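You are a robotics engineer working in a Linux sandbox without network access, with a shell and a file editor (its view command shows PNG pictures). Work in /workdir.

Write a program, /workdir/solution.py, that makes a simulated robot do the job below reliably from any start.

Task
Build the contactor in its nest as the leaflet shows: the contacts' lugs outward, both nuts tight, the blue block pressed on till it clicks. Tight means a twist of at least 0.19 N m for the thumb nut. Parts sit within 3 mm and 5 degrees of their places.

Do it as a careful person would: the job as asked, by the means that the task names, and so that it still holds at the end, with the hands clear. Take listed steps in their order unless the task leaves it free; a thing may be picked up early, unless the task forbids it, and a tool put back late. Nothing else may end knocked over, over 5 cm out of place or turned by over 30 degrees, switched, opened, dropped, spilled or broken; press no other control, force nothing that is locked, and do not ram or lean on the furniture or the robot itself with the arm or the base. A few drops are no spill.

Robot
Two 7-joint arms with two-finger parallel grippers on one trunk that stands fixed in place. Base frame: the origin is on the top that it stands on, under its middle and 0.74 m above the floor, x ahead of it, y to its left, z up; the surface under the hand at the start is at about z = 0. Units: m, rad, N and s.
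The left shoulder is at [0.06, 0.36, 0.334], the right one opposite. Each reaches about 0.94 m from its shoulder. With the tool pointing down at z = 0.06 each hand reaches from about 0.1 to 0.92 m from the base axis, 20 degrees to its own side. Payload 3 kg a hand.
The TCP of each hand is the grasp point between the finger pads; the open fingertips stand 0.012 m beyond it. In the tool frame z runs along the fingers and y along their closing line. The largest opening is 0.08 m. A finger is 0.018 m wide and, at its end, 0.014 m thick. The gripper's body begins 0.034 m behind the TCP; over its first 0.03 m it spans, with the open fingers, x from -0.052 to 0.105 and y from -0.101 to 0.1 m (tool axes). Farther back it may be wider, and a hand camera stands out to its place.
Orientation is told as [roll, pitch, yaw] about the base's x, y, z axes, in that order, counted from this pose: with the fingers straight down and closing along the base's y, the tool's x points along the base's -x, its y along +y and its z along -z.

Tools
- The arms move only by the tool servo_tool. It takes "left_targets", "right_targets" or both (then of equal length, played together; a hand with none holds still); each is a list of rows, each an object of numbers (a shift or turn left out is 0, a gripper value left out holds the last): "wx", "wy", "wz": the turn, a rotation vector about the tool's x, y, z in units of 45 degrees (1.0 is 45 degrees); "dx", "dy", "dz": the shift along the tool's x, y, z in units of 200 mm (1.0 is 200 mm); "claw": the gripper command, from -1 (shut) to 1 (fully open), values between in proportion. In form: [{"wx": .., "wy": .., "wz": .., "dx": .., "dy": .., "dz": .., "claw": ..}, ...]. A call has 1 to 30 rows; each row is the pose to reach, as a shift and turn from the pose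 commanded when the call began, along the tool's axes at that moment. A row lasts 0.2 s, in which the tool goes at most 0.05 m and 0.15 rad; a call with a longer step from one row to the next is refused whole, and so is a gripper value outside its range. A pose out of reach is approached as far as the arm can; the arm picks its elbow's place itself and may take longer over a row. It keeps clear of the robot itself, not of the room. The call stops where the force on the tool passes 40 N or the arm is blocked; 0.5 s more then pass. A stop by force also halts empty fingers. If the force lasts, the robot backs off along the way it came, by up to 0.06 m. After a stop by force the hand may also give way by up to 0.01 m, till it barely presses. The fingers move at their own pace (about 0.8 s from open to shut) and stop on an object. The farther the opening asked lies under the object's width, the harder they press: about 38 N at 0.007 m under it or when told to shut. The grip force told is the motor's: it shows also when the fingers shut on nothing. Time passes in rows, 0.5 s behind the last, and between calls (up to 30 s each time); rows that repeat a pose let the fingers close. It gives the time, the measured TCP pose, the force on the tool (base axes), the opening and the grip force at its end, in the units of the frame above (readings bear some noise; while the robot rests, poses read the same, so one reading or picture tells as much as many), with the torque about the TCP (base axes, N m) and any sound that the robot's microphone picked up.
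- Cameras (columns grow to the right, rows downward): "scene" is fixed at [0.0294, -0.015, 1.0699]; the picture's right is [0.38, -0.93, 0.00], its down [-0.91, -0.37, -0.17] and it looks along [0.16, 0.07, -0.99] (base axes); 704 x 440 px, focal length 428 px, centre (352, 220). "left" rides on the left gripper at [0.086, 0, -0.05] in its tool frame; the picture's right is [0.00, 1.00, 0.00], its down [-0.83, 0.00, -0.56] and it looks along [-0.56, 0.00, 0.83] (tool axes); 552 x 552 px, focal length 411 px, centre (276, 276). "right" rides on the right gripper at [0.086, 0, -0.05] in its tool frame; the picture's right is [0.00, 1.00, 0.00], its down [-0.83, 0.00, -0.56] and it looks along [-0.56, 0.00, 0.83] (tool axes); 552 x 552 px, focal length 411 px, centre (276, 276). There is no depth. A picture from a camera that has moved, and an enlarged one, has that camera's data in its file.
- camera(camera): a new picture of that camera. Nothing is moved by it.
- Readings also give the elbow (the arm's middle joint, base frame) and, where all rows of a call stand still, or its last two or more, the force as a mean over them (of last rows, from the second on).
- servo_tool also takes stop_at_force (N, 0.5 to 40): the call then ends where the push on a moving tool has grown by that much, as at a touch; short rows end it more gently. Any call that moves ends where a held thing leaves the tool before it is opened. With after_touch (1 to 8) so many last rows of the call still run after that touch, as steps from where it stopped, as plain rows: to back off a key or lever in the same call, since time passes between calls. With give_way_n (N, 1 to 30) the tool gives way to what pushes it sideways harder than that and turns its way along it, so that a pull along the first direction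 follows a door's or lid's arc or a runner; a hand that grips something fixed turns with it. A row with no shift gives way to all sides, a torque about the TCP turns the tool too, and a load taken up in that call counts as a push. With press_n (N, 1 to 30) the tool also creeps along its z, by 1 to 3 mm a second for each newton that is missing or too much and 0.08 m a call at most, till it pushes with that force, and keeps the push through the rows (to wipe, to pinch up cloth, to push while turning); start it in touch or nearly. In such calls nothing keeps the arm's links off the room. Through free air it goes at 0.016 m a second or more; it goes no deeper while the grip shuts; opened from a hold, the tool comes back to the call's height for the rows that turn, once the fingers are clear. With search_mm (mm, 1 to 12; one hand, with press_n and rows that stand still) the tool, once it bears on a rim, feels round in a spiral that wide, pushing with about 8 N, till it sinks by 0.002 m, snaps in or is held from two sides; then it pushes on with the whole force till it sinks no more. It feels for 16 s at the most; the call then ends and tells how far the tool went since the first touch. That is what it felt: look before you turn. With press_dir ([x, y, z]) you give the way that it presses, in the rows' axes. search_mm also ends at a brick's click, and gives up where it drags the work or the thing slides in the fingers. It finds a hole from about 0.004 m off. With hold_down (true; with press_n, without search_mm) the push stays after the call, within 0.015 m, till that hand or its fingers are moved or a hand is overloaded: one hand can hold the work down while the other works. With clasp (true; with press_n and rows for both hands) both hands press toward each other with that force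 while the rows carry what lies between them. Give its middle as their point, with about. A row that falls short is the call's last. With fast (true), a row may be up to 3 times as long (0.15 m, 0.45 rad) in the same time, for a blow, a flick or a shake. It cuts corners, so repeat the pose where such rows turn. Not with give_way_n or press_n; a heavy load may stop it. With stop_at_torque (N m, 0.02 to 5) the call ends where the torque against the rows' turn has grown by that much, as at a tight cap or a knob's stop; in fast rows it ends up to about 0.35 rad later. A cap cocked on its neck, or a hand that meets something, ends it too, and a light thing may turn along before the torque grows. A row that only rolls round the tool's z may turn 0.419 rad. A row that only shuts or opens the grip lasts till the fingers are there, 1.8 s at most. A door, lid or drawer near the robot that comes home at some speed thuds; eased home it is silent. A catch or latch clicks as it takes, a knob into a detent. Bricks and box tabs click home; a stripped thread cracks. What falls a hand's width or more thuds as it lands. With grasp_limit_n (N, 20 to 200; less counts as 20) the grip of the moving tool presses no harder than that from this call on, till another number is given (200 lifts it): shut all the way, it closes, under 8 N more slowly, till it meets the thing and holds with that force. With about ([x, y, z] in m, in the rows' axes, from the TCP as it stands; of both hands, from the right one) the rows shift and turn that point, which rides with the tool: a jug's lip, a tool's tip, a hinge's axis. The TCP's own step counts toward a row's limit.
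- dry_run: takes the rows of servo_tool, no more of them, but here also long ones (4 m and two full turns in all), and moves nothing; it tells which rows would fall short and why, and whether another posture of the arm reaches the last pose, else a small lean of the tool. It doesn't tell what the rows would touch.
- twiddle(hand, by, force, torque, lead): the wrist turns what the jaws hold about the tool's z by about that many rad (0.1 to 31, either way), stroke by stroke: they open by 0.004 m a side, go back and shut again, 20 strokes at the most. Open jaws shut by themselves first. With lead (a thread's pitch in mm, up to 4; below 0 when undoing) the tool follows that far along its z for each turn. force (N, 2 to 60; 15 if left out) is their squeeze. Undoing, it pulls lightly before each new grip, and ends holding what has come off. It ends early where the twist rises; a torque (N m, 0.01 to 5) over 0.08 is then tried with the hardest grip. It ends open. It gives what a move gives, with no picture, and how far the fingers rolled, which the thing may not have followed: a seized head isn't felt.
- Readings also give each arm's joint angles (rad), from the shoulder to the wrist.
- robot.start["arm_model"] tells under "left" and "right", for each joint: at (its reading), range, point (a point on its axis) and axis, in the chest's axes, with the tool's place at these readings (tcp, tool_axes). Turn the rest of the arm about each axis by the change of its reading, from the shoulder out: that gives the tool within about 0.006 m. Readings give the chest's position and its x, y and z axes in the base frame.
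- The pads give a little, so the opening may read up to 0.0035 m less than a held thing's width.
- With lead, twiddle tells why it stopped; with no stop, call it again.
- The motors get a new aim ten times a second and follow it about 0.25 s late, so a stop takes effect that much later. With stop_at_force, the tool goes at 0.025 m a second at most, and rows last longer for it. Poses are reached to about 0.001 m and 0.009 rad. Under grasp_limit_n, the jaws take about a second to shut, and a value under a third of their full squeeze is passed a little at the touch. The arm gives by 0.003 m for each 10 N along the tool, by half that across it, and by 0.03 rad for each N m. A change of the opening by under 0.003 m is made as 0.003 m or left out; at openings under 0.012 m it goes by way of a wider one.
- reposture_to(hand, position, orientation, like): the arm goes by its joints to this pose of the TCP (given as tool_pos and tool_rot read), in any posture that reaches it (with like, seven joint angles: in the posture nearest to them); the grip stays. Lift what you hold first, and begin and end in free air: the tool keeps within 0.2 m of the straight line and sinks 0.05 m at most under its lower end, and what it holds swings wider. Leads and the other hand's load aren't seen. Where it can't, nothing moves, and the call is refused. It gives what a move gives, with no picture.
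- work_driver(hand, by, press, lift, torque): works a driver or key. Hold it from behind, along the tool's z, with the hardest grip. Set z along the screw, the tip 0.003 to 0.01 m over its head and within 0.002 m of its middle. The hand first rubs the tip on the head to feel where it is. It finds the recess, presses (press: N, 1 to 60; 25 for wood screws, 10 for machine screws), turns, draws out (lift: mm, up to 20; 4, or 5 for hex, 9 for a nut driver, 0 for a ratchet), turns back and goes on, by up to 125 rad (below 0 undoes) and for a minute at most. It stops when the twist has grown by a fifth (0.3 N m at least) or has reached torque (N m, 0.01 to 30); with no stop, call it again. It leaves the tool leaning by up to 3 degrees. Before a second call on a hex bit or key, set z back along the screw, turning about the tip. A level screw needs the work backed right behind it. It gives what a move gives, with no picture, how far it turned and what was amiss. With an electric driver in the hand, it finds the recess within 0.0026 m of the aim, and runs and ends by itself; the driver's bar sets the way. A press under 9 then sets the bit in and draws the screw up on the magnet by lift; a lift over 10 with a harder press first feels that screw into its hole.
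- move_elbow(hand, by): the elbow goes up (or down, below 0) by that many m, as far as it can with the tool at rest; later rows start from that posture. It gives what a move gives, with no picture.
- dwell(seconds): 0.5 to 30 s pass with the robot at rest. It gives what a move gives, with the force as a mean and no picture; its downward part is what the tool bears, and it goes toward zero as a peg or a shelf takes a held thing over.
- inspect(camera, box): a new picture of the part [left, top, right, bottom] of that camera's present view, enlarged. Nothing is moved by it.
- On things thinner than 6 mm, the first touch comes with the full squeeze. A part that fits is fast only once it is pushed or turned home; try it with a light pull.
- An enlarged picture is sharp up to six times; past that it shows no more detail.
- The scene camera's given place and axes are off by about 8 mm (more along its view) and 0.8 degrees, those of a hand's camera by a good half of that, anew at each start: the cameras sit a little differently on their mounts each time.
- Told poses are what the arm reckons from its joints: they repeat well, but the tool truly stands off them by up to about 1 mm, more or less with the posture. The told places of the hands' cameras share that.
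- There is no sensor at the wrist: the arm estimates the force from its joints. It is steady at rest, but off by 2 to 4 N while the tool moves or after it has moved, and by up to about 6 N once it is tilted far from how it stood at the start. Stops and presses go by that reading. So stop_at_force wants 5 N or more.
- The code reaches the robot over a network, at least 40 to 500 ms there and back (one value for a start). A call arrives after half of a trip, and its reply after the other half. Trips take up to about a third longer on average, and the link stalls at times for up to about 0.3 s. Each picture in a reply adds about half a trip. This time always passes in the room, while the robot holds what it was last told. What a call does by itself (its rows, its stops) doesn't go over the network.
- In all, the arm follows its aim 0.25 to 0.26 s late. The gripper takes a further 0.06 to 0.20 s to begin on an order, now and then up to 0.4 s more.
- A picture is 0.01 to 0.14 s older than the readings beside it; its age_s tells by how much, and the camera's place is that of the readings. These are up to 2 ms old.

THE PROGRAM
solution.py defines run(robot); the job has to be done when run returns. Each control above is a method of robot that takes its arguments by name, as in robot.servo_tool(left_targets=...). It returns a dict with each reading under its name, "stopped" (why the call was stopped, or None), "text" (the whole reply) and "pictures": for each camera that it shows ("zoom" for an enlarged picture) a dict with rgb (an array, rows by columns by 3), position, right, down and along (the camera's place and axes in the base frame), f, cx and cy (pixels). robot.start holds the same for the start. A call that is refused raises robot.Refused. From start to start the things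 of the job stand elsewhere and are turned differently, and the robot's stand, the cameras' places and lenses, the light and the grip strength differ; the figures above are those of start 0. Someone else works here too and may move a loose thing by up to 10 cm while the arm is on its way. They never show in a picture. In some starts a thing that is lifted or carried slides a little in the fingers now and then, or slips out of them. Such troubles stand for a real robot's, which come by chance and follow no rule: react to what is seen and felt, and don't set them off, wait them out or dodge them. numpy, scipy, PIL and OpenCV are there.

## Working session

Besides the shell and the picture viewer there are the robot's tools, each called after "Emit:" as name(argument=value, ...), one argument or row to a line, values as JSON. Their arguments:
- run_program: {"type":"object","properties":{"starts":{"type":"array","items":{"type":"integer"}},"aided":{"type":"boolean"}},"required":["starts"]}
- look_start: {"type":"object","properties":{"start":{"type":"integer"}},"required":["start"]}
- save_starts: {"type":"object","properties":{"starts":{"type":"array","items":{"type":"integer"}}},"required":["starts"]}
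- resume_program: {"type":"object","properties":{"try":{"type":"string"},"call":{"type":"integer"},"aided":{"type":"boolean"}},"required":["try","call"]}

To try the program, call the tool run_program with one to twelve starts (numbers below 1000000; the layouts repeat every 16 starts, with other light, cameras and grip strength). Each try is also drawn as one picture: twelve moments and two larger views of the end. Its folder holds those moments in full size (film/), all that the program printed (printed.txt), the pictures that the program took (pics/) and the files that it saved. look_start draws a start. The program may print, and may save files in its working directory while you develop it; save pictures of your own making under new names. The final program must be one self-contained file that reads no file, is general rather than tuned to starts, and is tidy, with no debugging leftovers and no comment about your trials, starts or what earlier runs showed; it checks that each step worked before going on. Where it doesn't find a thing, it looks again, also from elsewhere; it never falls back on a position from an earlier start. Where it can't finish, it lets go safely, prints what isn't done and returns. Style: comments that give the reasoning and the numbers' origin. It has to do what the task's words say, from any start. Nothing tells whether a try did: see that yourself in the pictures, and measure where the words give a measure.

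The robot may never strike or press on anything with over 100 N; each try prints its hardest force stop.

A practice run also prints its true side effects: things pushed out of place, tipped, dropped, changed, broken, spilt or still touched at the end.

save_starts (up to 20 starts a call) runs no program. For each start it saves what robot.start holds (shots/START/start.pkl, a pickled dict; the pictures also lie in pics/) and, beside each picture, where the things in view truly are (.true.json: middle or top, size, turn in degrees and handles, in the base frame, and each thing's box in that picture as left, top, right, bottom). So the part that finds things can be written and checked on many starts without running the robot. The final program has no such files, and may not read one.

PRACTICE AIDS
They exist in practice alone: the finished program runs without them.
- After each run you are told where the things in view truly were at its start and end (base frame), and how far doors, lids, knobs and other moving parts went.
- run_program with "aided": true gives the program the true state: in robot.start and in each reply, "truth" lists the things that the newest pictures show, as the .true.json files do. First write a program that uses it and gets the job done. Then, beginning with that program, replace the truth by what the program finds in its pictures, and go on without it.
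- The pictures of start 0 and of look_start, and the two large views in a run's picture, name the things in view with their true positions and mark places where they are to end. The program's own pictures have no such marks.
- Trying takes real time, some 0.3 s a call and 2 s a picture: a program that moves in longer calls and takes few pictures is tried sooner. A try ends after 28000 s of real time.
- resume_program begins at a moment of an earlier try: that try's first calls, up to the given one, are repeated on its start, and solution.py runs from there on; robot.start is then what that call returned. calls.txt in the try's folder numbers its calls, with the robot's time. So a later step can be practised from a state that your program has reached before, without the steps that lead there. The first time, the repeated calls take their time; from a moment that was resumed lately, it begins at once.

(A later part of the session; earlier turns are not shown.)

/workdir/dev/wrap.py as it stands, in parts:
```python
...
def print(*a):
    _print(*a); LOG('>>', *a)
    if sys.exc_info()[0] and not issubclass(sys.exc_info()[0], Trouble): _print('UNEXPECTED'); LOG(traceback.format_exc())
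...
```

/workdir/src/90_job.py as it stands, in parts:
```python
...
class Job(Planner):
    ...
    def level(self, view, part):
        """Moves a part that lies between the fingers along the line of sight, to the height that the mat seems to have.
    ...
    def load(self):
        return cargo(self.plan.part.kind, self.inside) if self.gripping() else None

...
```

```bash
cd /workdir && cat > /tmp/an.py <<'E'
import pickle,numpy as np
res=pickle.load(open('/tmp/level.pkl','rb'))
np.set_printoptions(precision=2,suppress=True,linewidth=200)
for kind,lim in (('contact',3.6),('bridge',6),('spring',1.5),('rail',1.5),('carrier',1.5),('coil',3),('block',2.5),('chute',1.5),('nut',7)):
    rs=[r for r in res if r['kind']==kind]
    f=[r for r in rs if r['n']==0]
    dx=np.array([r['d'][0] for r in f])
    print(kind,len(rs),'first-try fails',sum(r['left']>=lim for r in f),'of',len(f),'dx mean %.2f sd %.2f'%(dx.mean(),dx.std()),'pct',np.percentile(dx,[0,2,98,100]),'sup %.3f -> %.3f'%(np.mean([r['s0'] for r in f]),np.mean([r['s1'] for r in f])),'worse>0.1:',sum(r['s1']<r['s0']-0.1 for r in f),'dy sd %.2f dyaw sd %.2f'%(np.std([r['d'][1] for r in f]),np.std([r['dyaw'] for r in f])))
    if kind in('contact','bridge','spring','block'):
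        for name,key in(('old',lambda r:r['off'][0]),('new',lambda r:r['off'][0]+r['d'][0])):
            bins=np.arange(-2.5,4.1,0.5); x=np.array([key(r) for r in rs]); ok=np.array([r['left']<lim for r in rs])
            print('  ',name,' '.join(f'{b:+.1f}:{ok[(x>=b-.25)&(x<b+.25)].sum()}/{((x>=b-.25)&(x<b+.25)).sum()}' for b in bins))
E
python3 /tmp/an.py
```

```text
contact 349 first-try fails 12 of 316 dx mean 0.47 sd 0.34 pct [-0.02  0.06  1.84  2.25] sup 0.858 -> 0.858 worse>0.1: 0 dy sd 0.14 dyaw sd 0.34
   old -2.5:0/1 -2.0:4/4 -1.5:3/3 -1.0:64/73 -0.5:177/194 +0.0:59/63 +0.5:5/10 +1.0:0/1 +1.5:0/0 +2.0:0/0 +2.5:0/0 +3.0:0/0 +3.5:0/0 +4.0:0/0
   new -2.5:0/0 -2.0:0/0 -1.5:2/2 -1.0:5/5 -0.5:98/99 +0.0:157/160 +0.5:44/47 +1.0:5/13 +1.5:1/13 +2.0:0/6 +2.5:0/3 +3.0:0/1 +3.5:0/0 +4.0:0/0
bridge 212 first-try fails 18 of 163 dx mean 0.49 sd 0.51 pct [-0.02  0.07  2.34  3.89] sup 0.870 -> 0.868 worse>0.1: 3 dy sd 0.22 dyaw sd 0.12
   old -2.5:0/0 -2.0:3/3 -1.5:5/13 -1.0:39/55 -0.5:84/104 +0.0:19/24 +0.5:1/8 +1.0:1/4 +1.5:0/0 +2.0:0/0 +2.5:0/0 +3.0:1/1 +3.5:0/0 +4.0:0/0
   new -2.5:0/0 -2.0:0/0 -1.5:0/3 -1.0:8/11 -0.5:62/66 +0.0:69/77 +0.5:8/17 +1.0:2/11 +1.5:2/7 +2.0:1/7 +2.5:0/2 +3.0:1/5 +3.5:0/3 +4.0:0/1
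spring 64 first-try fails 4 of 53 dx mean 0.77 sd 0.57 pct [-0.91 -0.25  1.87  2.97] sup 0.637 -> 0.635 worse>0.1: 0 dy sd 0.22 dyaw sd 0.00
   old -2.5:0/0 -2.0:1/1 -1.5:1/2 -1.0:10/11 -0.5:18/21 +0.0:17/22 +0.5:5/6 +1.0:0/0 +1.5:0/0 +2.0:0/0 +2.5:0/0 +3.0:0/0 +3.5:0/0 +4.0:0/0
   new -2.5:0/0 -2.0:0/0 -1.5:1/1 -1.0:1/1 -0.5:7/7 +0.0:7/11 +0.5:22/24 +1.0:11/15 +1.5:3/3 +2.0:0/1 +2.5:0/0 +3.0:0/1 +3.5:0/0 +4.0:0/0
rail 106 first-try fails 1 of 105 dx mean 0.04 sd 0.05 pct [-0.07 -0.01  0.19  0.36] sup 0.743 -> 0.742 worse>0.1: 0 dy sd 0.01 dyaw sd 0.05
carrier 58 first-try fails 6 of 52 dx mean 0.04 sd 0.04 pct [-0.06 -0.04  0.12  0.22] sup 0.808 -> 0.812 worse>0.1: 0 dy sd 0.00 dyaw sd 0.01
coil 56 first-try fails 1 of 53 dx mean 0.10 sd 0.18 pct [-0.01 -0.    0.43  1.33] sup 0.837 -> 0.835 worse>0.1: 0 dy sd 0.03 dyaw sd 0.35
block 57 first-try fails 4 of 52 dx mean 0.41 sd 0.27 pct [0.12 0.12 1.11 1.2 ] sup 0.645 -> 0.654 worse>0.1: 1 dy sd 0.10 dyaw sd 0.28
   old -2.5:0/0 -2.0:0/0 -1.5:2/2 -1.0:15/17 -0.5:31/33 +0.0:4/5 +0.5:0/0 +1.0:0/0 +1.5:0/0 +2.0:0/0 +2.5:0/0 +3.0:0/0 +3.5:0/0 +4.0:0/0
   new -2.5:0/0 -2.0:0/0 -1.5:0/0 -1.0:2/2 -0.5:23/25 +0.0:23/25 +0.5:4/5 +1.0:0/0 +1.5:0/0 +2.0:0/0 +2.5:0/0 +3.0:0/0 +3.5:0/0 +4.0:0/0
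chute 53 first-try fails 16 of 52 dx mean 0.00 sd 0.00 pct [-0.01 -0.01  0.01  0.02] sup 0.912 -> 0.912 worse>0.1: 0 dy sd 0.00 dyaw sd 0.00
nut 104 first-try fails 9 of 104 dx mean 0.49 sd 0.29 pct [-0.06  0.06  1.58  1.78] sup 0.942 -> 0.964 worse>0.1: 0 dy sd 0.04 dyaw sd 0.00
```

```bash
cd /workdir && python3 - <<'E'
import pickle,numpy as np
res=pickle.load(open('/tmp/level.pkl','rb'))
for kind,lim in (('chute',1.5),('carrier',1.5),('nut',7)):
    print(kind)
    rs=[r for r in res if r['kind']==kind]
    print('  ok  ',' '.join(f"({r['off'][0]+r['d'][0]:.1f},{r['off'][1]:.1f})" for r in rs if r['left']<lim)[:900])
    print('  fail',' '.join(f"({r['off'][0]+r['d'][0]:.1f},{r['off'][1]:.1f}|{r['left']:.0f})" for r in rs if r['left']>=lim))
E
grep -h -B3 -A3 GROPE runs/06[057]_*/dev.log | grep -v NEAR | cut -c1-200 | head -70
```

```text
chute
  ok   (0.2,0.4) (0.5,0.2) (0.6,-0.5) (0.1,0.4) (-0.4,-0.5) (0.3,0.5) (0.6,0.6) (0.0,0.3) (-0.1,-0.3) (0.1,-0.2) (0.0,0.5) (-0.1,0.0) (0.2,-0.3) (-0.1,0.3) (-0.0,-0.4) (-0.6,-0.6) (0.2,-0.2) (-0.4,-0.4) (-0.3,0.4) (0.3,0.3) (-0.6,0.3) (-0.6,0.5) (0.4,0.5) (0.9,0.5) (0.1,0.4) (-0.4,-0.1) (-0.0,0.3) (-0.4,-0.0) (0.4,-0.5) (-0.8,0.0) (-0.5,-0.0) (-0.7,0.2) (0.5,-0.4) (-0.7,0.1) (-0.5,0.1) (0.4,-0.1) (-0.4,-0.6)
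  fail (-0.4,1.0|33) (-0.9,0.2|33) (-0.7,-0.3|43) (0.2,-0.3|30) (-0.3,0.2|32) (-0.6,-0.3|33) (-0.5,0.5|32) (-0.1,-0.7|32) (-0.4,-0.6|32) (-0.5,-0.1|33) (-0.5,-0.3|33) (0.1,0.4|33) (-1.1,-0.0|33) (-0.9,0.5|32) (-0.9,0.0|33) (-0.3,0.4|33)
carrier
  ok   (-0.5,-0.0) (-0.4,0.3) (-0.1,-0.6) (-0.3,0.5) (0.4,-0.2) (-0.5,-0.5) (-0.1,-0.2) (-0.4,-0.1) (0.1,0.5) (-0.4,0.6) (-0.1,-0.7) (0.1,-0.3) (-0.3,-0.5) (-0.3,0.6) (-0.3,0.3) (-0.5,-0.3) (-0.3,-0.3) (-0.3,0.1) (-0.4,-0.0) (-0.3,0.4) (-0.3,-0.0) (-0.4,-0.5) (-0.4,-0.4) (-0.4,-0.0) (-0.5,-0.6) (-0.4,-0.4) (0.1,0.1) (0.0,0.1) (-0.5,0.3) (-0.1,-0.1) (0.1,0.2) (-0.2,0.0) (-0.4,0.2) (-0.4,-0.4) (-0.5,-0.1) (-0.2,0.3) (-0.2,-0.5) (-0.0,-0.1) (-0.3,-0.2) (-0.4,0.3) (0.1,0.3) (0.1,0.4) (0.2,0.2) (-0.3,-0.3) (0.3,-0.1) (-0.2,0.3) (-0.6,0.1) (-0.3,0.2) (-0.5,0.4) (-0.5,-0.3) (-0.4,0.1) (-0.4,-0.2)
  fail (-0.3,0.4|5) (-0.5,-0.2|5) (-1.6,-0.4|5) (-0.5,-1.1|5) (-0.4,-0.3|5) (-0.7,0.6|5)
nut
  ok   (-0.2,0.0) (-0.4,-0.0) (0.1,-0.2) (0.1,-0.1) (-0.5,-0.1) (-0.3,0.0) (-0.1,-0.2) (-0.2,-0.1) (0.0,-0.2) (-0.7,-0.0) (-0.5,0.1) (0.0,0.1) (-0.3,-0.2) (-0.4,-0.3) (-0.6,0.0) (-0.4,0.1) (0.1,-0.1) (0.1,0.1) (0.2,0.0) (0.0,-0.4) (0.2,-0.1) (-0.2,0.0) (0.3,0.1) (-0.6,0.2) (-0.4,0.1) (0.3,-0.2) (-0.2,-0.4) (-0.2,-0.1) (-0.7,0.1) (-0.1,0.1) (-0.2,0.0) (-0.4,-0.1) (0.1,-0.4) (0.5,0.0) (-0.4,0.2) (0.2,-0.3) (0.4,-0.2) (-0.3,-0.1) (-0.5,0.3) (0.1,-0.2) (-0.3,-0.1) (-0.5,-0.1) (-0.3,-0.0) (-0.4,-0.1) (-0.3,-0.3) (-0.2,-0.1) (-0.5,-0.2) (-0.5,-0.2) (0.1,-0.0) (-0.5,-0.2) (-0.3,0.1) (-0.1,0.2) (-0.6,0.0) (-0.2,0.1) (-0.7,-0.1) (-0.4,-0.1) (0.2,-0.4) (0.1,0.1) (-0.2,-0.1) (-0.3,0.3) (0.2,0.2) (-0.1,0.1) (0.2,0.3) (0.0,-0.1) (-0.3,0.1) (-0.4,0.1) (0.1,-0.0) (0.4,0.3) (0.0,-0.0) (-0.1,0.0) (-0.0,0.1) (-0.3,0.0) (-0.3,-0.1) (-0.4,-0.0) (-0.1,0.0) (-0.2,0.1) (-0.1,0.1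) (0.1,-0.1) (-0.4,-0.3) (-0.1,-0.0) (-
  fail (0.3,0.6|11) (0.5,0.1|10) (0.4,-0.0|10) (0.4,-0.5|10) (0.1,-0.2|10) (0.2,-0.8|10) (0.0,-0.2|10) (0.5,-0.1|11) (1.7,-0.5|10)
 560       off -0.4 -0.2 33.0 0.1 0.2 0.3 frame sup 0.76 F [1.3, -1.5, 0.3]
 560    left 33.0
 561    [servo_tool stopped: stopped in row 3 (left hand): it sank and bears again, or is held from two sides; the comm]
 561    GROPE 703.5 ft hand): it sank and bears again, or is held from two sides; the comm [0.1, -2.3, 0.5] {'the left tool went since the first touch': [-0.0007, 0.0007, -0.032]}
 562    held 0.7 0.1 0.1 0.1 1.2 -0.3 sup 0.89 open 49.8 pic 170
 562       off 0.6 -0.0 0.5 -0.0 0.0 -0.4 frame sup 0.79 F [0.1, -2.3, 0.5]
 565    SITS chute 0.5 0.2 0.5 0.3 0.0 -0.5 sup 0.92 0.89 0.53 0.49 0.21 pic 171
--
 583       off -0.4 -0.4 10.0 0.2 0.2 0.2 frame sup 0.82 F [-0.2, -2.2, -1.2]
 583    left 10.0
 584    [servo_tool stopped: stopped in row 3 (left hand): it sank and bears again, or is held from two sides; the comm]
 584    GROPE 735.8 ft hand): it sank and bears again, or is held from two sides; the comm [-0.1, -2.3, 1.1] {'the left tool went since the first touch': [-0.0008, 0.001, -0.0004]}
 585    held -0.9 0.2 1.5 -0.1 -0.2 0.0 sup 0.95 open 23.4 pic 178
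 585       off -1.0 -0.3 4.2 -0.1 -0.4 -0.2 frame sup 0.82 F [-0.1, -2.3, 1.1]
 586    screw (31, 0.08, 15) False 18.151 z 126.4
--
 825       off 0.2 0.4 33.1 -0.2 -0.1 0.2 frame sup 0.75 F [1.3, -0.5, -0.5]
 825    left 33.1
 826    [servo_tool stopped: stopped in row 3 (left hand): it sank and bears again, or is held from two sides; the comm]
 826    GROPE 1172.0 ft hand): it sank and bears again, or is held from two sides; the comm [0.0, 1.9, 1.0] {'the left tool went since the first touch': [0.0007, 0.0006, -0.0312]}
 827    held -1.1 0.1 0.7 0.0 -0.2 -0.0 sup 0.87 open 49.5 pic 222
 827       off 0.1 0.1 0.5 0.2 0.0 0.2 frame sup 0.77 F [0.0, 1.9, 1.0]
 830    SITS chute 0.1 0.2 0.6 0.2 0.1 0.2 sup 0.83 0.83 0.48 0.45 0.22 pic 223
--
 592       off -1.1 -0.1 32.7 0.2 0.0 0.2 frame sup 0.86 F [-2.6, -2.4, 0.8]
 592    left 32.7
 593    [servo_tool stopped: stopped in row 3 (left hand): it sank and bears again, or is held from two sides; the comm]
 593    GROPE 787.1 ft hand): it sank and bears again, or is held from two sides; the comm [-0.7, -0.6, 1.7] {'the left tool went since the first touch': [0.0004, 0.0002, -0.0323]}
 594    held 1.0 0.3 -0.0 -0.2 -0.3 0.0 sup 0.88 open 49.7 pic 171
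 594       off -0.8 -0.4 0.4 0.1 0.0 -0.1 frame sup 0.84 F [-0.7, -0.6, 1.7]
 597    SITS chute -0.7 -0.4 0.5 0.1 -0.1 -0.1 sup 0.88 0.57 0.54 0.48 0.31 pic 172
--
 735       off -0.9 0.5 32.5 0.4 -0.2 -0.2 frame sup 0.78 F [1.2, -0.4, 1.7]
 735    left 32.5
 736    [servo_tool stopped: stopped in row 3 (left hand): it sank and bears again, or is held from two sides; the comm]
 736    GROPE 1130.1 ft hand): it sank and bears again, or is held from two sides; the comm [0.0, 0.3, 0.8] {'the left tool went since the first touch': [0.0001, 0.0002, -0.0324]}
 737    held -0.3 0.1 0.1 0.0 -0.3 -0.0 sup 0.92 open 49.6 pic 197
 737       off -0.5 0.1 0.4 0.0 -0.2 -0.3 frame sup 0.76 F [0.0, 0.3, 0.8]
 741    SITS chute -0.5 0.3 0.7 0.3 -0.2 -0.4 sup 0.90 0.85 0.50 0.47 0.30 pic 198
--
 594       off -0.8 -0.1 33.2 0.2 0.1 0.2 frame sup 0.78 F [0.8, -0.2, -1.2]
 594    left 33.2
 595    [servo_tool stopped: stopped in row 3 (left hand): it sank and bears again, or is held from two sides; the comm]
 595    GROPE 761.8 ft hand): it sank and bears again, or is held from two sides; the comm [1.6, -0.4, -0.1] {'the left tool went since the first touch': [0.0, 0.0011, -0.0323]}
 596    held -0.5 -0.1 -0.6 -0.1 -0.0 -0.1 sup 0.90 open 49.5 pic 179
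 596       off -0.1 -0.5 0.4 -0.1 0.1 0.2 frame sup 0.79 F [1.6, -0.4, -0.1]
 599    SITS chute -0.1 -0.2 0.4 0.3 -0.0 0.2 sup 0.88 0.86 0.51 0.47 0.31 pic 180
--
 622       off 0.0 -0.9 10.1 -0.4 -0.1 -0.1 frame sup 0.83 F [0.9, 0.5, 0.7]
 622    left 10.1
 623    [servo_tool stopped: stopped in row 3 (left hand): it sank and bears again, or is held from two sides; the comm]
 623    GROPE 795.8 ft hand): it sank and bears again, or is held from two sides; the comm [1.1, -0.7, 0.4] {'the left tool went since the first touch': [-0.0006, 0.0003, -0.0059]}
 624    held 0.1 -0.1 0.4 -0.2 -0.6 0.0 sup 0.97 open 23.1 pic 189
 624       off -1.1 -0.6 3.7 -0.1 -0.3 -0.2 frame sup 0.85 F [1.1, -0.7, 0.4]
 625    screw (31, 0.08, 15) False 18.151 z 128.4
--
 678       off -0.3 -0.2 10.0 -0.2 0.3 -0.1 frame sup 0.79 F [-3.2, 0.2, 1.3]
 678    left 10.0
 679    [servo_tool stopped: stopped in row 3 (right hand): it sank and bears again, or is held from two sides; the com]
 679    GROPE 1223.0 ght hand): it sank and bears again, or is held from two sides; the com [-0.6, 2.6, 1.5] {'the right tool went since the first touch': [-0.0001, -0.0007, -0.0001]}
 680    held -1.0 -0.9 0.6 0.2 0.1 0.0 sup 0.88 open 23.2 pic 197
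 680       off -0.7 -0.3 4.5 0.1 -0.3 0.2 frame sup 0.80 F [-0.6, 2.6, 1.5]
 681    screw (31, 0.08, 15) False 19.897 z 126.2
--
 682       off 0.2 -0.1 10.8 0.2 0.0 0.2 frame sup 0.77 F [0.0, 0.3, -0.3]
 682    left 10.8
 683    [servo_tool stopped: stopped in row 3 (left hand): it sank and bears again, or is held from two sides; the comm]
 683    GROPE 1133.1 ft hand): it sank and bears again, or is held from two sides; the comm [0.0, 1.0, 1.0] {'the left tool went since the first touch': [-0.0009, -0.0006, 0.0]}
 684    held -0.9 -0.2 0.6 -0.2 0.4 -0.0 sup 0.91 open 23.8 pic 203
 684       off -0.2 0.0 5.2 0.1 -0.0 0.1 frame sup 0.73 F [0.0, 1.0, 1.0]
```

```bash
cd /workdir && python3 - <<'E'
import pickle,numpy as np
res=pickle.load(open('/tmp/level.pkl','rb'))
for kind,lim in (('spring',1.5),('block',2.5),('bridge',6),('contact',3.6)):
    print(kind)
    for r in res:
        if r['kind']==kind and (r['left']>=lim and (kind in('spring','block') or abs(r['off'][0]+r['d'][0]+0.35)<0.7) or kind=='spring' and r['n']>0):
            print('  ',r['run'],r['hand'],r['call'],r['n'],'old %.1f new %.1f y %.1f left %.1f  z %.1f level %.1f sup %.2f %.2f'%(r['off'][0],r['off'][0]+r['d'][0],r['off'][1]+r['d'][1],r['left'],r['z'],r['level'],r['s0'],r['s1']))
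print('worse'); 
for r in res:
    if r['n']==0 and (r['s1']<r['s0']-0.08 or abs(r['d'][1])>0.5 or abs(r['dyaw'])>1.2): print('  ',r['kind'],r['run'],r['hand'],r['call'],'d',np.round(r['d'],1),'dyaw %.1f left %.1f  z %.1f level %.1f sup %.2f %.2f'%(r['dyaw'],r['left'],r['z'],r['level'],r['s0'],r['s1']))
E
```

```text
spring
   060_start135 right 306 0 old -3.0 new -0.1 y 0.6 left 2.3  z 1.2 level 1.0 sup 0.61 0.66
   060_start135 right 306 1 old 0.1 new 3.1 y -0.1 left 4.4  z 1.2 level 1.0 sup 0.61 0.66
   060_start135 right 306 2 old -1.7 new 1.2 y 0.1 left -1.4  z 1.2 level 1.0 sup 0.61 0.66
   060_start142 right 184 0 old -0.7 new 0.1 y 0.0 left 4.0  z 0.6 level 0.7 sup 0.65 0.62
   060_start142 right 184 1 old -0.5 new 0.2 y 0.3 left 3.6  z 0.6 level 0.7 sup 0.65 0.62
   060_start142 right 184 2 old -1.0 new -0.3 y -0.0 left -0.4  z 0.6 level 0.7 sup 0.65 0.62
   067_start83 left 179 0 old -0.8 new 0.4 y -0.5 left 4.2  z 0.8 level 0.9 sup 0.67 0.63
   067_start83 left 179 1 old 0.1 new 1.2 y -0.0 left 4.3  z 0.8 level 0.9 sup 0.67 0.63
   067_start83 left 179 2 old -1.3 new -0.2 y -0.6 left 4.3  z 0.8 level 0.9 sup 0.67 0.63
   067_start83 left 179 3 old 0.7 new 1.8 y -0.2 left 4.3  z 0.8 level 0.9 sup 0.67 0.63
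   067_start83 left 179 4 old -0.1 new 1.0 y -1.1 left 4.3  z 0.8 level 0.9 sup 0.67 0.63
   067_start83 left 179 5 old -0.7 new 0.5 y 0.7 left 4.2  z 0.8 level 0.9 sup 0.67 0.63
   067_start83 left 240 0 old -0.1 new 0.9 y -0.0 left 4.6  z 1.1 level 1.1 sup 0.62 0.67
   067_start83 left 240 1 old 0.1 new 1.1 y 0.2 left 4.5  z 1.1 level 1.1 sup 0.62 0.67
   067_start83 left 240 2 old -1.9 new -1.0 y -0.5 left -1.1  z 1.1 level 1.1 sup 0.62 0.67
block
   043_start54 left 653 0 old 0.1 new 0.3 y -0.1 left 6.0  z 1.1 level 0.7 sup 0.67 0.66
   058_start139 right 700 0 old -0.4 new 0.2 y 0.3 left 4.7  z 0.9 level 0.7 sup 0.67 0.71
   060_start142 right 686 0 old -0.3 new 0.0 y 0.4 left 5.6  z 1.2 level 0.9 sup 0.70 0.72
   065_start179 left 721 0 old -0.8 new -0.5 y -0.0 left 4.6  z 0.1 level 0.5 sup 0.55 0.53
   065_start179 left 721 1 old -0.8 new -0.5 y 0.4 left 2.8  z 0.1 level 0.5 sup 0.55 0.53
bridge
   043_start54 left 486 0 old -0.7 new -0.3 y -0.2 left 6.5  z 0.3 level 0.8 sup 0.93 0.93
   043_start58 right 480 0 old -0.5 new -0.1 y -0.5 left 6.5  z 0.6 level 0.9 sup 0.78 0.80
   043_start70 left 491 0 old -1.0 new -0.6 y -0.0 left 6.6  z 0.5 level 0.9 sup 0.87 0.86
   043_start71 right 537 0 old -0.9 new 0.3 y 0.7 left 10.0  z 1.1 level 1.6 sup 0.71 0.74
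   043_start71 right 537 2 old -1.2 new -0.0 y -0.2 left 9.8  z 1.1 level 1.6 sup 0.71 0.74
   043_start71 right 630 1 old -0.9 new 0.1 y -0.7 left 9.8  z 1.5 level 1.5 sup 0.97 0.98
   043_start71 right 630 2 old -0.9 new 0.1 y -0.7 left 9.7  z 1.5 level 1.5 sup 0.97 0.98
   043_start71 right 630 4 old -1.1 new -0.1 y -0.6 left 8.4  z 1.5 level 1.5 sup 0.97 0.98
   043_start71 right 630 5 old -0.9 new 0.1 y 1.0 left 8.2  z 1.5 level 1.5 sup 0.97 0.98
   044_start78 right 507 0 old -1.1 new -0.5 y -0.2 left 6.0  z 0.5 level 0.7 sup 0.79 0.93
   051_start117 left 629 1 old -0.2 new 0.1 y 0.7 left 13.2  z 0.8 level 0.8 sup 0.87 0.83
   051_start117 left 629 4 old -0.9 new -0.6 y -0.8 left 12.9  z 0.8 level 0.8 sup 0.87 0.83
   051_start117 left 629 5 old -1.4 new -1.0 y 0.9 left 12.5  z 0.8 level 0.8 sup 0.87 0.83
   058_start129 left 562 2 old -0.9 new 0.3 y 0.7 left 12.4  z 0.3 level 0.7 sup 0.79 0.66
   060_start136 right 504 0 old -0.6 new 0.1 y 0.0 left 9.3  z 0.9 level 0.9 sup 0.86 0.84
   060_start151 right 592 4 old -0.9 new 0.3 y -0.5 left 9.8  z 0.9 level 1.3 sup 0.81 0.78
   065_start183 right 510 0 old -1.7 new -1.0 y 0.5 left 11.5  z 0.5 level 0.7 sup 0.68 0.88
contact
   051_start124 left 447 1 old -0.2 new 0.1 y 0.0 left 10.6  z 0.8 level 0.7 sup 0.88 0.89
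   065_start180 right 459 0 old -0.6 new 0.0 y -0.5 left 5.2  z 1.1 level 1.2 sup 0.85 0.87
   065_start187 right 365 0 old -0.5 new -0.2 y 0.1 left 8.0  z 0.8 level 0.8 sup 0.92 0.91
   067_start83 left 446 2 old -2.5 new -0.4 y 0.0 left 7.7  z 2.3 level 1.8 sup 0.62 0.76
worse
   contact 043_start70 left 334 d [1.  0.5 1. ] dyaw 0.1 left 2.0  z 1.0 level 1.0 sup 0.87 0.86
   spring 043_start87 right 260 d [ 1.9 -0.7  1.3] dyaw 0.0 left -0.9  z 1.3 level 1.0 sup 0.69 0.72
   bridge 044_start78 right 436 d [ 1.2 -0.4  0.8] dyaw 0.0 left 3.2  z 0.6 level 1.2 sup 0.84 0.68
   coil 051_start108 right 207 d [ 1.3 -0.2  0.6] dyaw 2.6 left -0.3  z 0.7 level 0.7 sup 0.12 0.17
   contact 051_start133 left 385 d [1.  0.4 0.6] dyaw -1.9 left 1.9  z 1.2 level 1.0 sup 0.77 0.82
   bridge 058_start129 left 562 d [1.2 1.3 0.8] dyaw 0.1 left 12.7  z 0.3 level 0.7 sup 0.79 0.66
   contact 058_start133 left 644 d [0.6 0.2 0.5] dyaw -0.3 left 2.8  z 1.0 level 1.0 sup 0.84 0.74
   bridge 058_start138 left 440 d [0.3 0.1 0.3] dyaw 0.1 left 11.5  z 0.8 level 0.7 sup 0.82 0.68
   contact 060_start128 right 320 d [ 1.2 -0.6  1.1] dyaw 0.6 left 2.2  z 1.1 level 0.7 sup 0.74 0.73
   contact 060_start130 right 304 d [ 1.5 -0.4  1.2] dyaw 1.8 left 2.5  z 1.7 level 1.8 sup 0.76 0.80
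   contact 060_start130 right 336 d [1.3 0.7 1.2] dyaw -1.3 left 2.1  z 1.4 level 1.5 sup 0.79 0.76
   contact 060_start151 right 454 d [ 1.3 -0.6  1.4] dyaw 1.1 left 1.9  z 1.7 level 1.3 sup 0.79 0.80
   spring 065_start180 right 97 d [ 1.7 -0.5  1.1] dyaw 0.0 left -0.7  z 1.2 level 1.0 sup 0.55 0.61
   bridge 065_start187 left 559 d [0.7 0.4 0.6] dyaw 0.2 left 2.5  z 1.0 level 0.9 sup 0.89 0.80
   contact 065_start188 right 343 d [1.8 0.7 1.8] dyaw 1.2 left 9.6  z 2.2 level 2.2 sup 0.64 0.73
   bridge 067_start83 left 742 d [2.5 0.7 1.7] dyaw 0.1 left 9.4  z 2.5 level 2.2 sup 0.76 0.87
   bridge 067_start83 left 805 d [3.9 1.1 2.1] dyaw 0.1 left 8.4  z 2.6 level 2.2 sup 0.69 0.86
   bridge 067_start83 left 874 d [2.1 0.5 1.4] dyaw -0.1 left 9.4  z 2.3 level 2.3 sup 0.92 0.84
   bridge 067_start83 left 937 d [2.4 0.8 1.7] dyaw -0.8 left 7.4  z 2.9 level 2.6 sup 0.70 0.81
   bridge 067_start83 left 1011 d [3.  0.9 1.8] dyaw -0.2 left 9.4  z 2.9 level 2.6 sup 0.67 0.98
   block 067_start83 left 1206 d [ 1.1 -0.   1.1] dyaw -0.1 left 0.4  z 2.3 level 2.7 sup 0.71 0.58
```

```bash
cd /workdir && md5sum solution.py && grep -n "SHIFTS" -r src && grep -n "levels\|def level" -r src && wc -l src/*.py solution.py
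```

```text
3ab8426dd4aaf4cc3a55e153b7c642b1  solution.py
src/90_job.py:148:SHIFTS = (np.array([(0, 0), (0, 0), (-0.9, 0), (0.9, 0), (0, -0.8), (0, 0.8)]) - (0.3, 0)) * MM
src/90_job.py:373:        for number, shift in enumerate(SHIFTS):
src/90_job.py:214:    def level(self, view, part):
src/90_job.py:220:        levels, ray = view.arm.levels, part.middle() - view.T[:3, 3]
src/90_job.py:228:            levels.append(part.stance()[2, 3])
src/90_job.py:229:        part.T = slid(np.median(levels[-7:]))
src/50_arm.py:55:        self.levels = [0.7 * MM]        # how high the mat seems from close by: as usual, and as seen at each grip
   130 src/10_geometry.py
   229 src/20_models.py
    50 src/25_shapes.py
   248 src/30_vision.py
   340 src/40_finding.py
   262 src/50_arm.py
   107 src/60_room.py
   238 src/70_plan.py
   320 src/80_bench.py
   616 src/90_job.py
  2519 solution.py
  5059 total
```

```bash
cd /workdir && diff -ru /tmp/src_066 src
```

```text
diff -ru /tmp/src_066/50_arm.py src/50_arm.py
--- /tmp/src_066/50_arm.py	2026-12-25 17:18:10.226460400 +0000
+++ src/50_arm.py	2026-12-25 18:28:29.358534437 +0000
@@ -52,6 +52,7 @@
         self.parked = False
         self.bound = np.inf             # how far ahead it may come; a wall stands just behind the bench
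         self.sounds = []                # what the microphone has picked up since it was last cleared
+        self.levels = [0.7 * MM]        # how high the mat seems from close by: as usual, and as seen at each grip
         self.gains = 1.0
         self.gains = white_balance(self.view(robot.start["pictures"][hand]))
 
diff -ru /tmp/src_066/90_job.py src/90_job.py
--- /tmp/src_066/90_job.py	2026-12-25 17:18:10.226505440 +0000
+++ src/90_job.py	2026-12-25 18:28:29.367947953 +0000
@@ -211,6 +211,24 @@
             arm.rise(2 * MM)        # tips that bear on something would drag as they shut
         return True
 
+    def level(self, view, part):
+        """Moves a part that lies between the fingers along the line of sight, to the height that the mat seems to have.
+
+        The camera was gauged from afar, and may seem 2 mm too high; that would put the part 3 mm too far off.
+        A part's size in the picture tells its height to 0.4 mm, and the median of several tells it better.
+        """
+        levels, ray = view.arm.levels, part.middle() - view.T[:3, 3]
+
+        def slid(height):
+            return pose(ray / ray[2] * (height - part.stance()[2, 3])) @ part.T
+
+        poses = np.array([slid(height * MM) for height in np.arange(-1.5, 4, 0.5)])
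+        sureness, part.T = best_fit(view, part, poses, part.freedom(3, 3, 1), self.assembly, 0.5, 3)
+        if sureness > 0.6:
+            levels.append(part.stance()[2, 3])
+        part.T = slid(np.median(levels[-7:]))
+        fit([view], {part: part.freedom(1.5, 0.25, 2)}, self.assembly, (0.8, 0.6, 0.4, 0.3))
+
     def measure_grip(self, plan):
         """The pads have squared the part up, and it still lies where it lay: the best time to measure it."""
         view, kind = plan.arm.look(), plan.part.kind
@@ -222,6 +240,8 @@
         poses = ground @ lattice(span(6, 1), span(2, 1), 0, 0, 0, 0) @ inv(ground) @ part.T
         sureness, part.T = best_fit(view, part, poses, part.freedom(1.5, 0.25, 2), self.assembly, 0.6)
         if sureness > 0.4:
+            if tilt_of(hand) < 5 * DEG and not plan.part.propped():
+                self.level(view, part)
             return inv(hand) @ part.T, imprint_of(view, part, self.assembly)
         if plan.drop is None:       # to be set down on the mat, it need not be known so well
             return inv(plan.grip.T), None
```

```bash
cd /workdir && sed -n 135,420p src/90_job.py
```

```text
        """Whether the growing contactor would take the room that a hand needs for this part."""
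        step = STEP_OF[part.kind]
        # Till the rails are on, it hardly outgrows the frame; and a hand takes no more room than 0.22 m.
        if STEPS.index(step) <= 3 or norm(part.T[:2, 3] - self.frame.T[:2, 3]) > 0.22:
            return False
        later = self.relief_for(step, [part])
        return not any(any(picks(later, arm, part.T, grips(part, False))) for arm in self.arms)


# ----------------------------------------------------------------- the job

# The aims, in the hand's x and y, of one try after another to seat a part.  The camera looks slantwise along x,
# and is least sure that way: a held part stands some 0.3 mm nearer to it than it seems.  Bores have 0.6 mm of play.
SHIFTS = (np.array([(0, 0), (0, 0), (-0.9, 0), (0.9, 0), (0, -0.8), (0, 0.8)]) - (0.3, 0)) * MM


class Job(Planner):
    """Carries the plans out, checks each one, and recovers from setbacks."""

    def __init__(self, robot):
        super().__init__(robot)
        self.plan = None        # the plan being carried out
        self.inside = None      # its part's pose in the hand's frame, while it is held
        self.imprint = None     # how its edges showed when it was taken
        self.misses = 0         # plans begun since a part was last lifted

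    # -- taking and setting down

    def sight(self, view, part):
        """Brings a part's pose up to date; says whether the view showed enough to tell that, or that it is gone."""
        if part.propped():
            if self.at_frame(part.middle()):
                self.register(view, [Thing(part.kind, part.T)])
            poses = lattice(span(2, 1.5), span(2, 1.5), 0, 0, 0, 0) @ part.T
            sureness, T = best_fit(view, part, poses, spread(1, 1, 0.5, 1, 1, 1), self.besides(part), 0.75)
            part.T = T if sureness > 0.45 else part.T
            return sureness > 0.45
        sure = part in self.note(view)
        if part in self.loose and part.kind in self.fallen:
            self.reconsider(view, part)
        return sure or part not in self.loose

    def stand_over(self, plan):
        if not self.travel(plan.arm, hover(plan), opening=plan.grip.opening):
            raise Trouble(f"no clear way to the {plan.part.kind}")
        return plan.arm.look()

    def approach(self, plan):
        """Brings the open fingers round a part, after a look.  Gives False where it no longer lies as planned."""
        arm, part, grip = plan.arm, plan.part, plan.grip
        planned = part.T

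        def as_planned():
            return (part in self.loose and norm(untwist(inv(planned) @ part.T) / spread(8, 8, 8, 8, 8, 8)) < 1
                    and self.relief().tightness(arm, part.T @ grip.T, grip.opening) is not None)

        view = self.stand_over(plan)
        if not self.sight(view, part):      # a leaning hand has a long part half out of its view
            wider = self.look_from(arm, round_about(part.middle(), yaw_of(arm.aim), 0.24))
            if wider:
                self.sight(wider, part)
                view = self.stand_over(plan) if as_planned() else wider
        for last in (False, False, True):
            if not as_planned():
                return False
            hand = part.T @ grip.T
            goal = arm.eased(arm.corrected(arm.seen(view), hand), (1, 2, 3))    # the jaws have 5 mm to spare
            sideways = norm(goal[:2, 3] - arm.aim[:2, 3])
            arm.creep([raised(goal, max(0.0, part.top() + 0.018 - hand[2, 3]))])
            if sideways < 3 * MM or last:
                break
            view = arm.look()
            self.sight(view, part)
        if arm.feel(goal, 4 * MM):
            if arm.aim[2, 3] - goal[2, 3] > 2 * MM:
                raise Trouble(f"the fingers met something over the {part.kind}")
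            arm.rise(2 * MM)        # tips that bear on something would drag as they shut
        return True

    def level(self, view, part):
        """Moves a part that lies between the fingers along the line of sight, to the height that the mat seems to have.

        The camera was gauged from afar, and may seem 2 mm too high; that would put the part 3 mm too far off.
        A part's size in the picture tells its height to 0.4 mm, and the median of several tells it better.
        """
        levels, ray = view.arm.levels, part.middle() - view.T[:3, 3]

        def slid(height):
            return pose(ray / ray[2] * (height - part.stance()[2, 3])) @ part.T

        poses = np.array([slid(height * MM) for height in np.arange(-1.5, 4, 0.5)])
        sureness, part.T = best_fit(view, part, poses, part.freedom(3, 3, 1), self.assembly, 0.5, 3)
        if sureness > 0.6:
            levels.append(part.stance()[2, 3])
        part.T = slid(np.median(levels[-7:]))
        fit([view], {part: part.freedom(1.5, 0.25, 2)}, self.assembly, (0.8, 0.6, 0.4, 0.3))

    def measure_grip(self, plan):
        """The pads have squared the part up, and it still lies where it lay: the best time to measure it."""
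        view, kind = plan.arm.look(), plan.part.kind
        if plan.part.propped() and self.at_frame(plan.part.middle()):
            self.register(view, [Thing(kind, plan.part.T)])
        hand, planned = plan.arm.seen(view), plan.part.T @ plan.grip.T
        ground = flat(*hand[:2, 3], 0, yaw_of(hand))
        part = Thing(kind, ground @ inv(flat(*planned[:2, 3], 0, yaw_of(planned))) @ plan.part.T)
        poses = ground @ lattice(span(6, 1), span(2, 1), 0, 0, 0, 0) @ inv(ground) @ part.T
        sureness, part.T = best_fit(view, part, poses, part.freedom(1.5, 0.25, 2), self.assembly, 0.6)
        if sureness > 0.4:
            if tilt_of(hand) < 5 * DEG and not plan.part.propped():
                self.level(view, part)
            return inv(hand) @ part.T, imprint_of(view, part, self.assembly)
        if plan.drop is None:       # to be set down on the mat, it need not be known so well
            return inv(plan.grip.T), None
        raise Trouble(f"the {kind} is not to be seen in the fingers")

    def grasp(self, plan):
        """Shuts the fingers, measures how the part lies in them, and lifts it."""
        arm, grip = plan.arm, plan.grip
        if arm.grip(0) or arm.opening < 1 or grip.width and abs(arm.opening - grip.width + 1) > 4:
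            raise Trouble(f"the fingers closed to {arm.opening:.1f} mm on the {plan.part.kind}")
        self.inside, self.imprint = self.measure_grip(plan) if grip.width else (inv(grip.T), None)
        self.loose.remove(plan.part)
        self.misses = 0
        arm.rise(0.04, 0.015)

    def gripping(self):
        return self.inside is not None and self.plan.arm.opening > max(1.0, self.plan.grip.width - 5)

    def load(self):
        return cargo(self.plan.part.kind, self.inside) if self.gripping() else None

    def held(self, view):
        """Measures how the part lies in the fingers now; gives it as a thing in that view."""
        hand, others = view.arm.seen(view), self.assembly
        part = Thing(self.plan.part.kind, hand @ self.inside, self.imprint)
        if not self.gripping():
            raise Trouble(f"the {part.kind} has slipped out of the fingers")
        if self.imprint is not None and len(view.visible(part, others)) > 0.4 * len(view.visible(part, ())):
            if follow(view, part, others) < 0.35:
                self.imprint = None
                raise Trouble(f"the {part.kind} has turned in the fingers")
            self.inside = inv(hand) @ part.T
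        return part

    def bring(self, plan):
        if not self.travel(plan.arm, offer(plan), load=self.load()):
            raise Trouble(f"no clear way with the {plan.part.kind}")

    def let_go(self, plan):
        plan.arm.grip(release(plan.grip))
        self.inside = None
        plan.arm.rise(max(0.02, offer(plan)[2, 3] + 0.015 - plan.arm.aim[2, 3]), 0.015)

    def set_down(self, plan):
        """Sets the held part down on the mat, by touch."""
        arm, grip, relief = plan.arm, plan.grip, self.relief()
        self.bring(plan)
        view = arm.look()
        part = self.held(view)
        self.note(view, [part])
        landed = Thing(part.kind, plan.target @ inv(grip.leaves) @ rests(part.kind)[grip.rest].T)
        unknown = evidence(view, [*self.fixed, *self.loose, part])[silhouette(view, [landed]) > 0] > 0
        # A part whose pose in the fingers is not known may itself show as something unknown.
        if self.crowded(landed) or self.imprint is not None and unknown.sum() > 0.1 * unknown.size:
            self.shunned.append((landed.T[:3, 3], 0.07))
            raise Trouble(f"the spot for the {part.kind} is not bare")
        hand = plan.target @ inv(self.inside)
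        if relief.tightness(arm, hand, release(grip)) is None:      # no room to make up for a slide in the fingers
            hand = plan.target @ grip.T
        goal = arm.corrected(arm.seen(view), hand)
        if not arm.feel(raised(goal, 6 * MM), 4 * MM):
            arm.feel(raised(goal, -1.5 * MM))
        self.let_go(plan)
        self.loose.append(landed)
        self.note(arm.look())

    # -- building in

    def base_of(self, plan):
        """The part that bears the plan's seat; None where the frame does."""
        bases = [part for part in self.placed if part.kind == STEP_OF[plan.part.kind].base]
        return min(bases, key=lambda part: norm(part.T[:3, 3] - plan.target[:3, 3]), default=None)

    def seat_of(self, plan):
        base = self.base_of(plan)
        return flat(*base.T[:3, 3], yaw_of(base.T)) @ inv(base.seat) @ plan.target if base else plan.target

    def compare(self, plan):
        """Looks; gives the view, the hand's pose, and the pose that would seat its part."""
        view = plan.arm.look()
        if self.register(view, [Thing(plan.part.kind, plan.arm.seen(view) @ self.inside)]) < 0.3:
            raise Trouble("the frame is not to be seen where it stood")
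        self.held(view)
        if tilt_of(self.inside) > 10 * DEG:     # the fingers would no longer fit in beside the seat
            raise Trouble(f"the {plan.part.kind} hangs askew in the fingers")
        return view, plan.arm.seen(view), self.seat_of(plan) @ inv(self.inside)

    def offset(self, now, wanted):
        """How far the held part is off its seat, for a pair of hand poses from compare."""
        return ((now - wanted) @ self.inside)[:3, 3]

    def line_up(self, plan, heights, shift):
        """Comes down over the seat by stages, correcting at each; gives the aim that will seat the part."""
        arm = plan.arm
        for height in heights:
            _, now, wanted = self.compare(plan)
            wanted = wanted @ flat(*shift)
            goal = arm.corrected(now, wanted)
            off, askew = norm(self.offset(now, wanted)[:2]), norm(untwist(inv(now) @ wanted)[3:])
            if now[2, 3] - wanted[2, 3] < heights[-1] + 1.5 * MM and off < 0.75 * MM and askew < 0.7 * DEG:
                break
            across = [raised(goal, arm.aim[2, 3] - goal[2, 3])] if off > 2 * MM else []
            arm.creep([*across, raised(goal, height)])
        return goal

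    def lower(self, plan, goal):
        """Goes down toward the seat by touch; gives how far the part is then seen to be over it."""
        step = STEP_OF[plan.part.kind]
        # The carrier rocks on its spring too lightly to be felt.  So a bridge first goes
        # just past its post's tip, and only goes on if the carrier is seen to have stayed put.
        rocks = step.base == "carrier"
        lowest = plan.drop or -1 * MM
        for height in ((step.entry - 4) * MM, lowest) if rocks else (lowest,):
            stopped = plan.arm.feel(raised(goal, height))
            view, now, wanted = self.compare(plan)
            around = [*self.assembly, Thing(step.kind, now @ self.inside)]
            if rocks and support(view, self.base_of(plan), around) < 0.45:
                return step.entry * MM
            if stopped:
                break
        return self.offset(now, wanted)[2]

    def insert(self, plan):
        """Brings the held part onto its seat, till it is there by touch and by sight."""
        arm, step = plan.arm, STEP_OF[plan.part.kind]
        over = (step.entry + 2.5) * MM
        # A nut rests on the first turn of the thread, 4.5 mm up; the block on its catch, 1 mm up.
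        enough = {"nut": 7, "block": 2.5}.get(step.kind, 1.5) * MM + plan.drop
        for number, shift in enumerate(SHIFTS):
            goal = self.line_up(plan, ([] if number else [over + 5 * MM]) + [over] * 4, shift)
            left = self.lower(plan, goal)
            if left >= enough and step.kind in SNUG:
                arm.grope()
                left = self.offset(*self.compare(plan)[1:])[2]
            if left < enough:
                return
            arm.rise(goal[2, 3] + over - arm.aim[2, 3], 5 * MM)
        raise Trouble(f"the {step.kind} stops {left / MM:.0f} mm over its seat")

    def sitting(self, plan, view, heights):
        """For a part that was let go at its seat: its support and pose at each of these heights (mm)."""
        kind = plan.part.kind
        self.register(view, [Thing(kind, self.seat_of(plan))])
        # Its pin or walls leave a part about 0.6 mm of play.
        freedom, found = spread(0.6, 0.6, 0.3, 0.7, 0.7, 2 * bool(PERIODS[kind])), []
        for height in heights:
            part = Thing(kind, raised(self.seat_of(plan), height * MM))
            poses = part.T @ lattice(span(1, 0.8), span(1, 0.8), 0, 0, 0, 0)
            found.append(best_fit(view, part, poses, freedom, self.assembly, 0.5, 3))
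        return found

    def centre_on_nut(self, plan):
        """Sets the open fingers level with the nut again, and round its axis; gives its height over the seat."""
        arm = plan.arm
        for _ in range(3):
            view = arm.look()
            sureness, T = max(self.sitting(plan, view, range(7)), key=rating_of)
            if sureness > 0.5:
                hand = arm.seen(view)
                arm.move([arm.corrected(hand, flat(*T[:2, 3], T[2, 3] + plan.grip.T[2, 3], yaw_of(hand)))])
                return T[2, 3] - plan.target[2, 3]
            # The wrist turns toward the middle of its range, for a look from another side.
            arm.move([arm.aim @ flat(yaw=-0.7 * arm.side * np.sign(arm.wrists(arm.aim[None])[1][0]))])
        raise Trouble("a nut is not to be seen on its stud")

    def run_down(self, plan):
        """Runs the nut down its stud with a light twist."""
        arm, off_centre, self.inside = plan.arm, abs(self.inside[0, 3]), None
        if off_centre > 1.5 * MM:
            arm.grip(plan.grip.opening)
            self.centre_on_nut(plan)
        for _ in range(10):     # the thread takes 35 rad, and a call ends after some 15
            bound = arm.screw(31, 0.08, 15)
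            down = self.centre_on_nut(plan) < 2 * MM
            if bound and down:
                return
```

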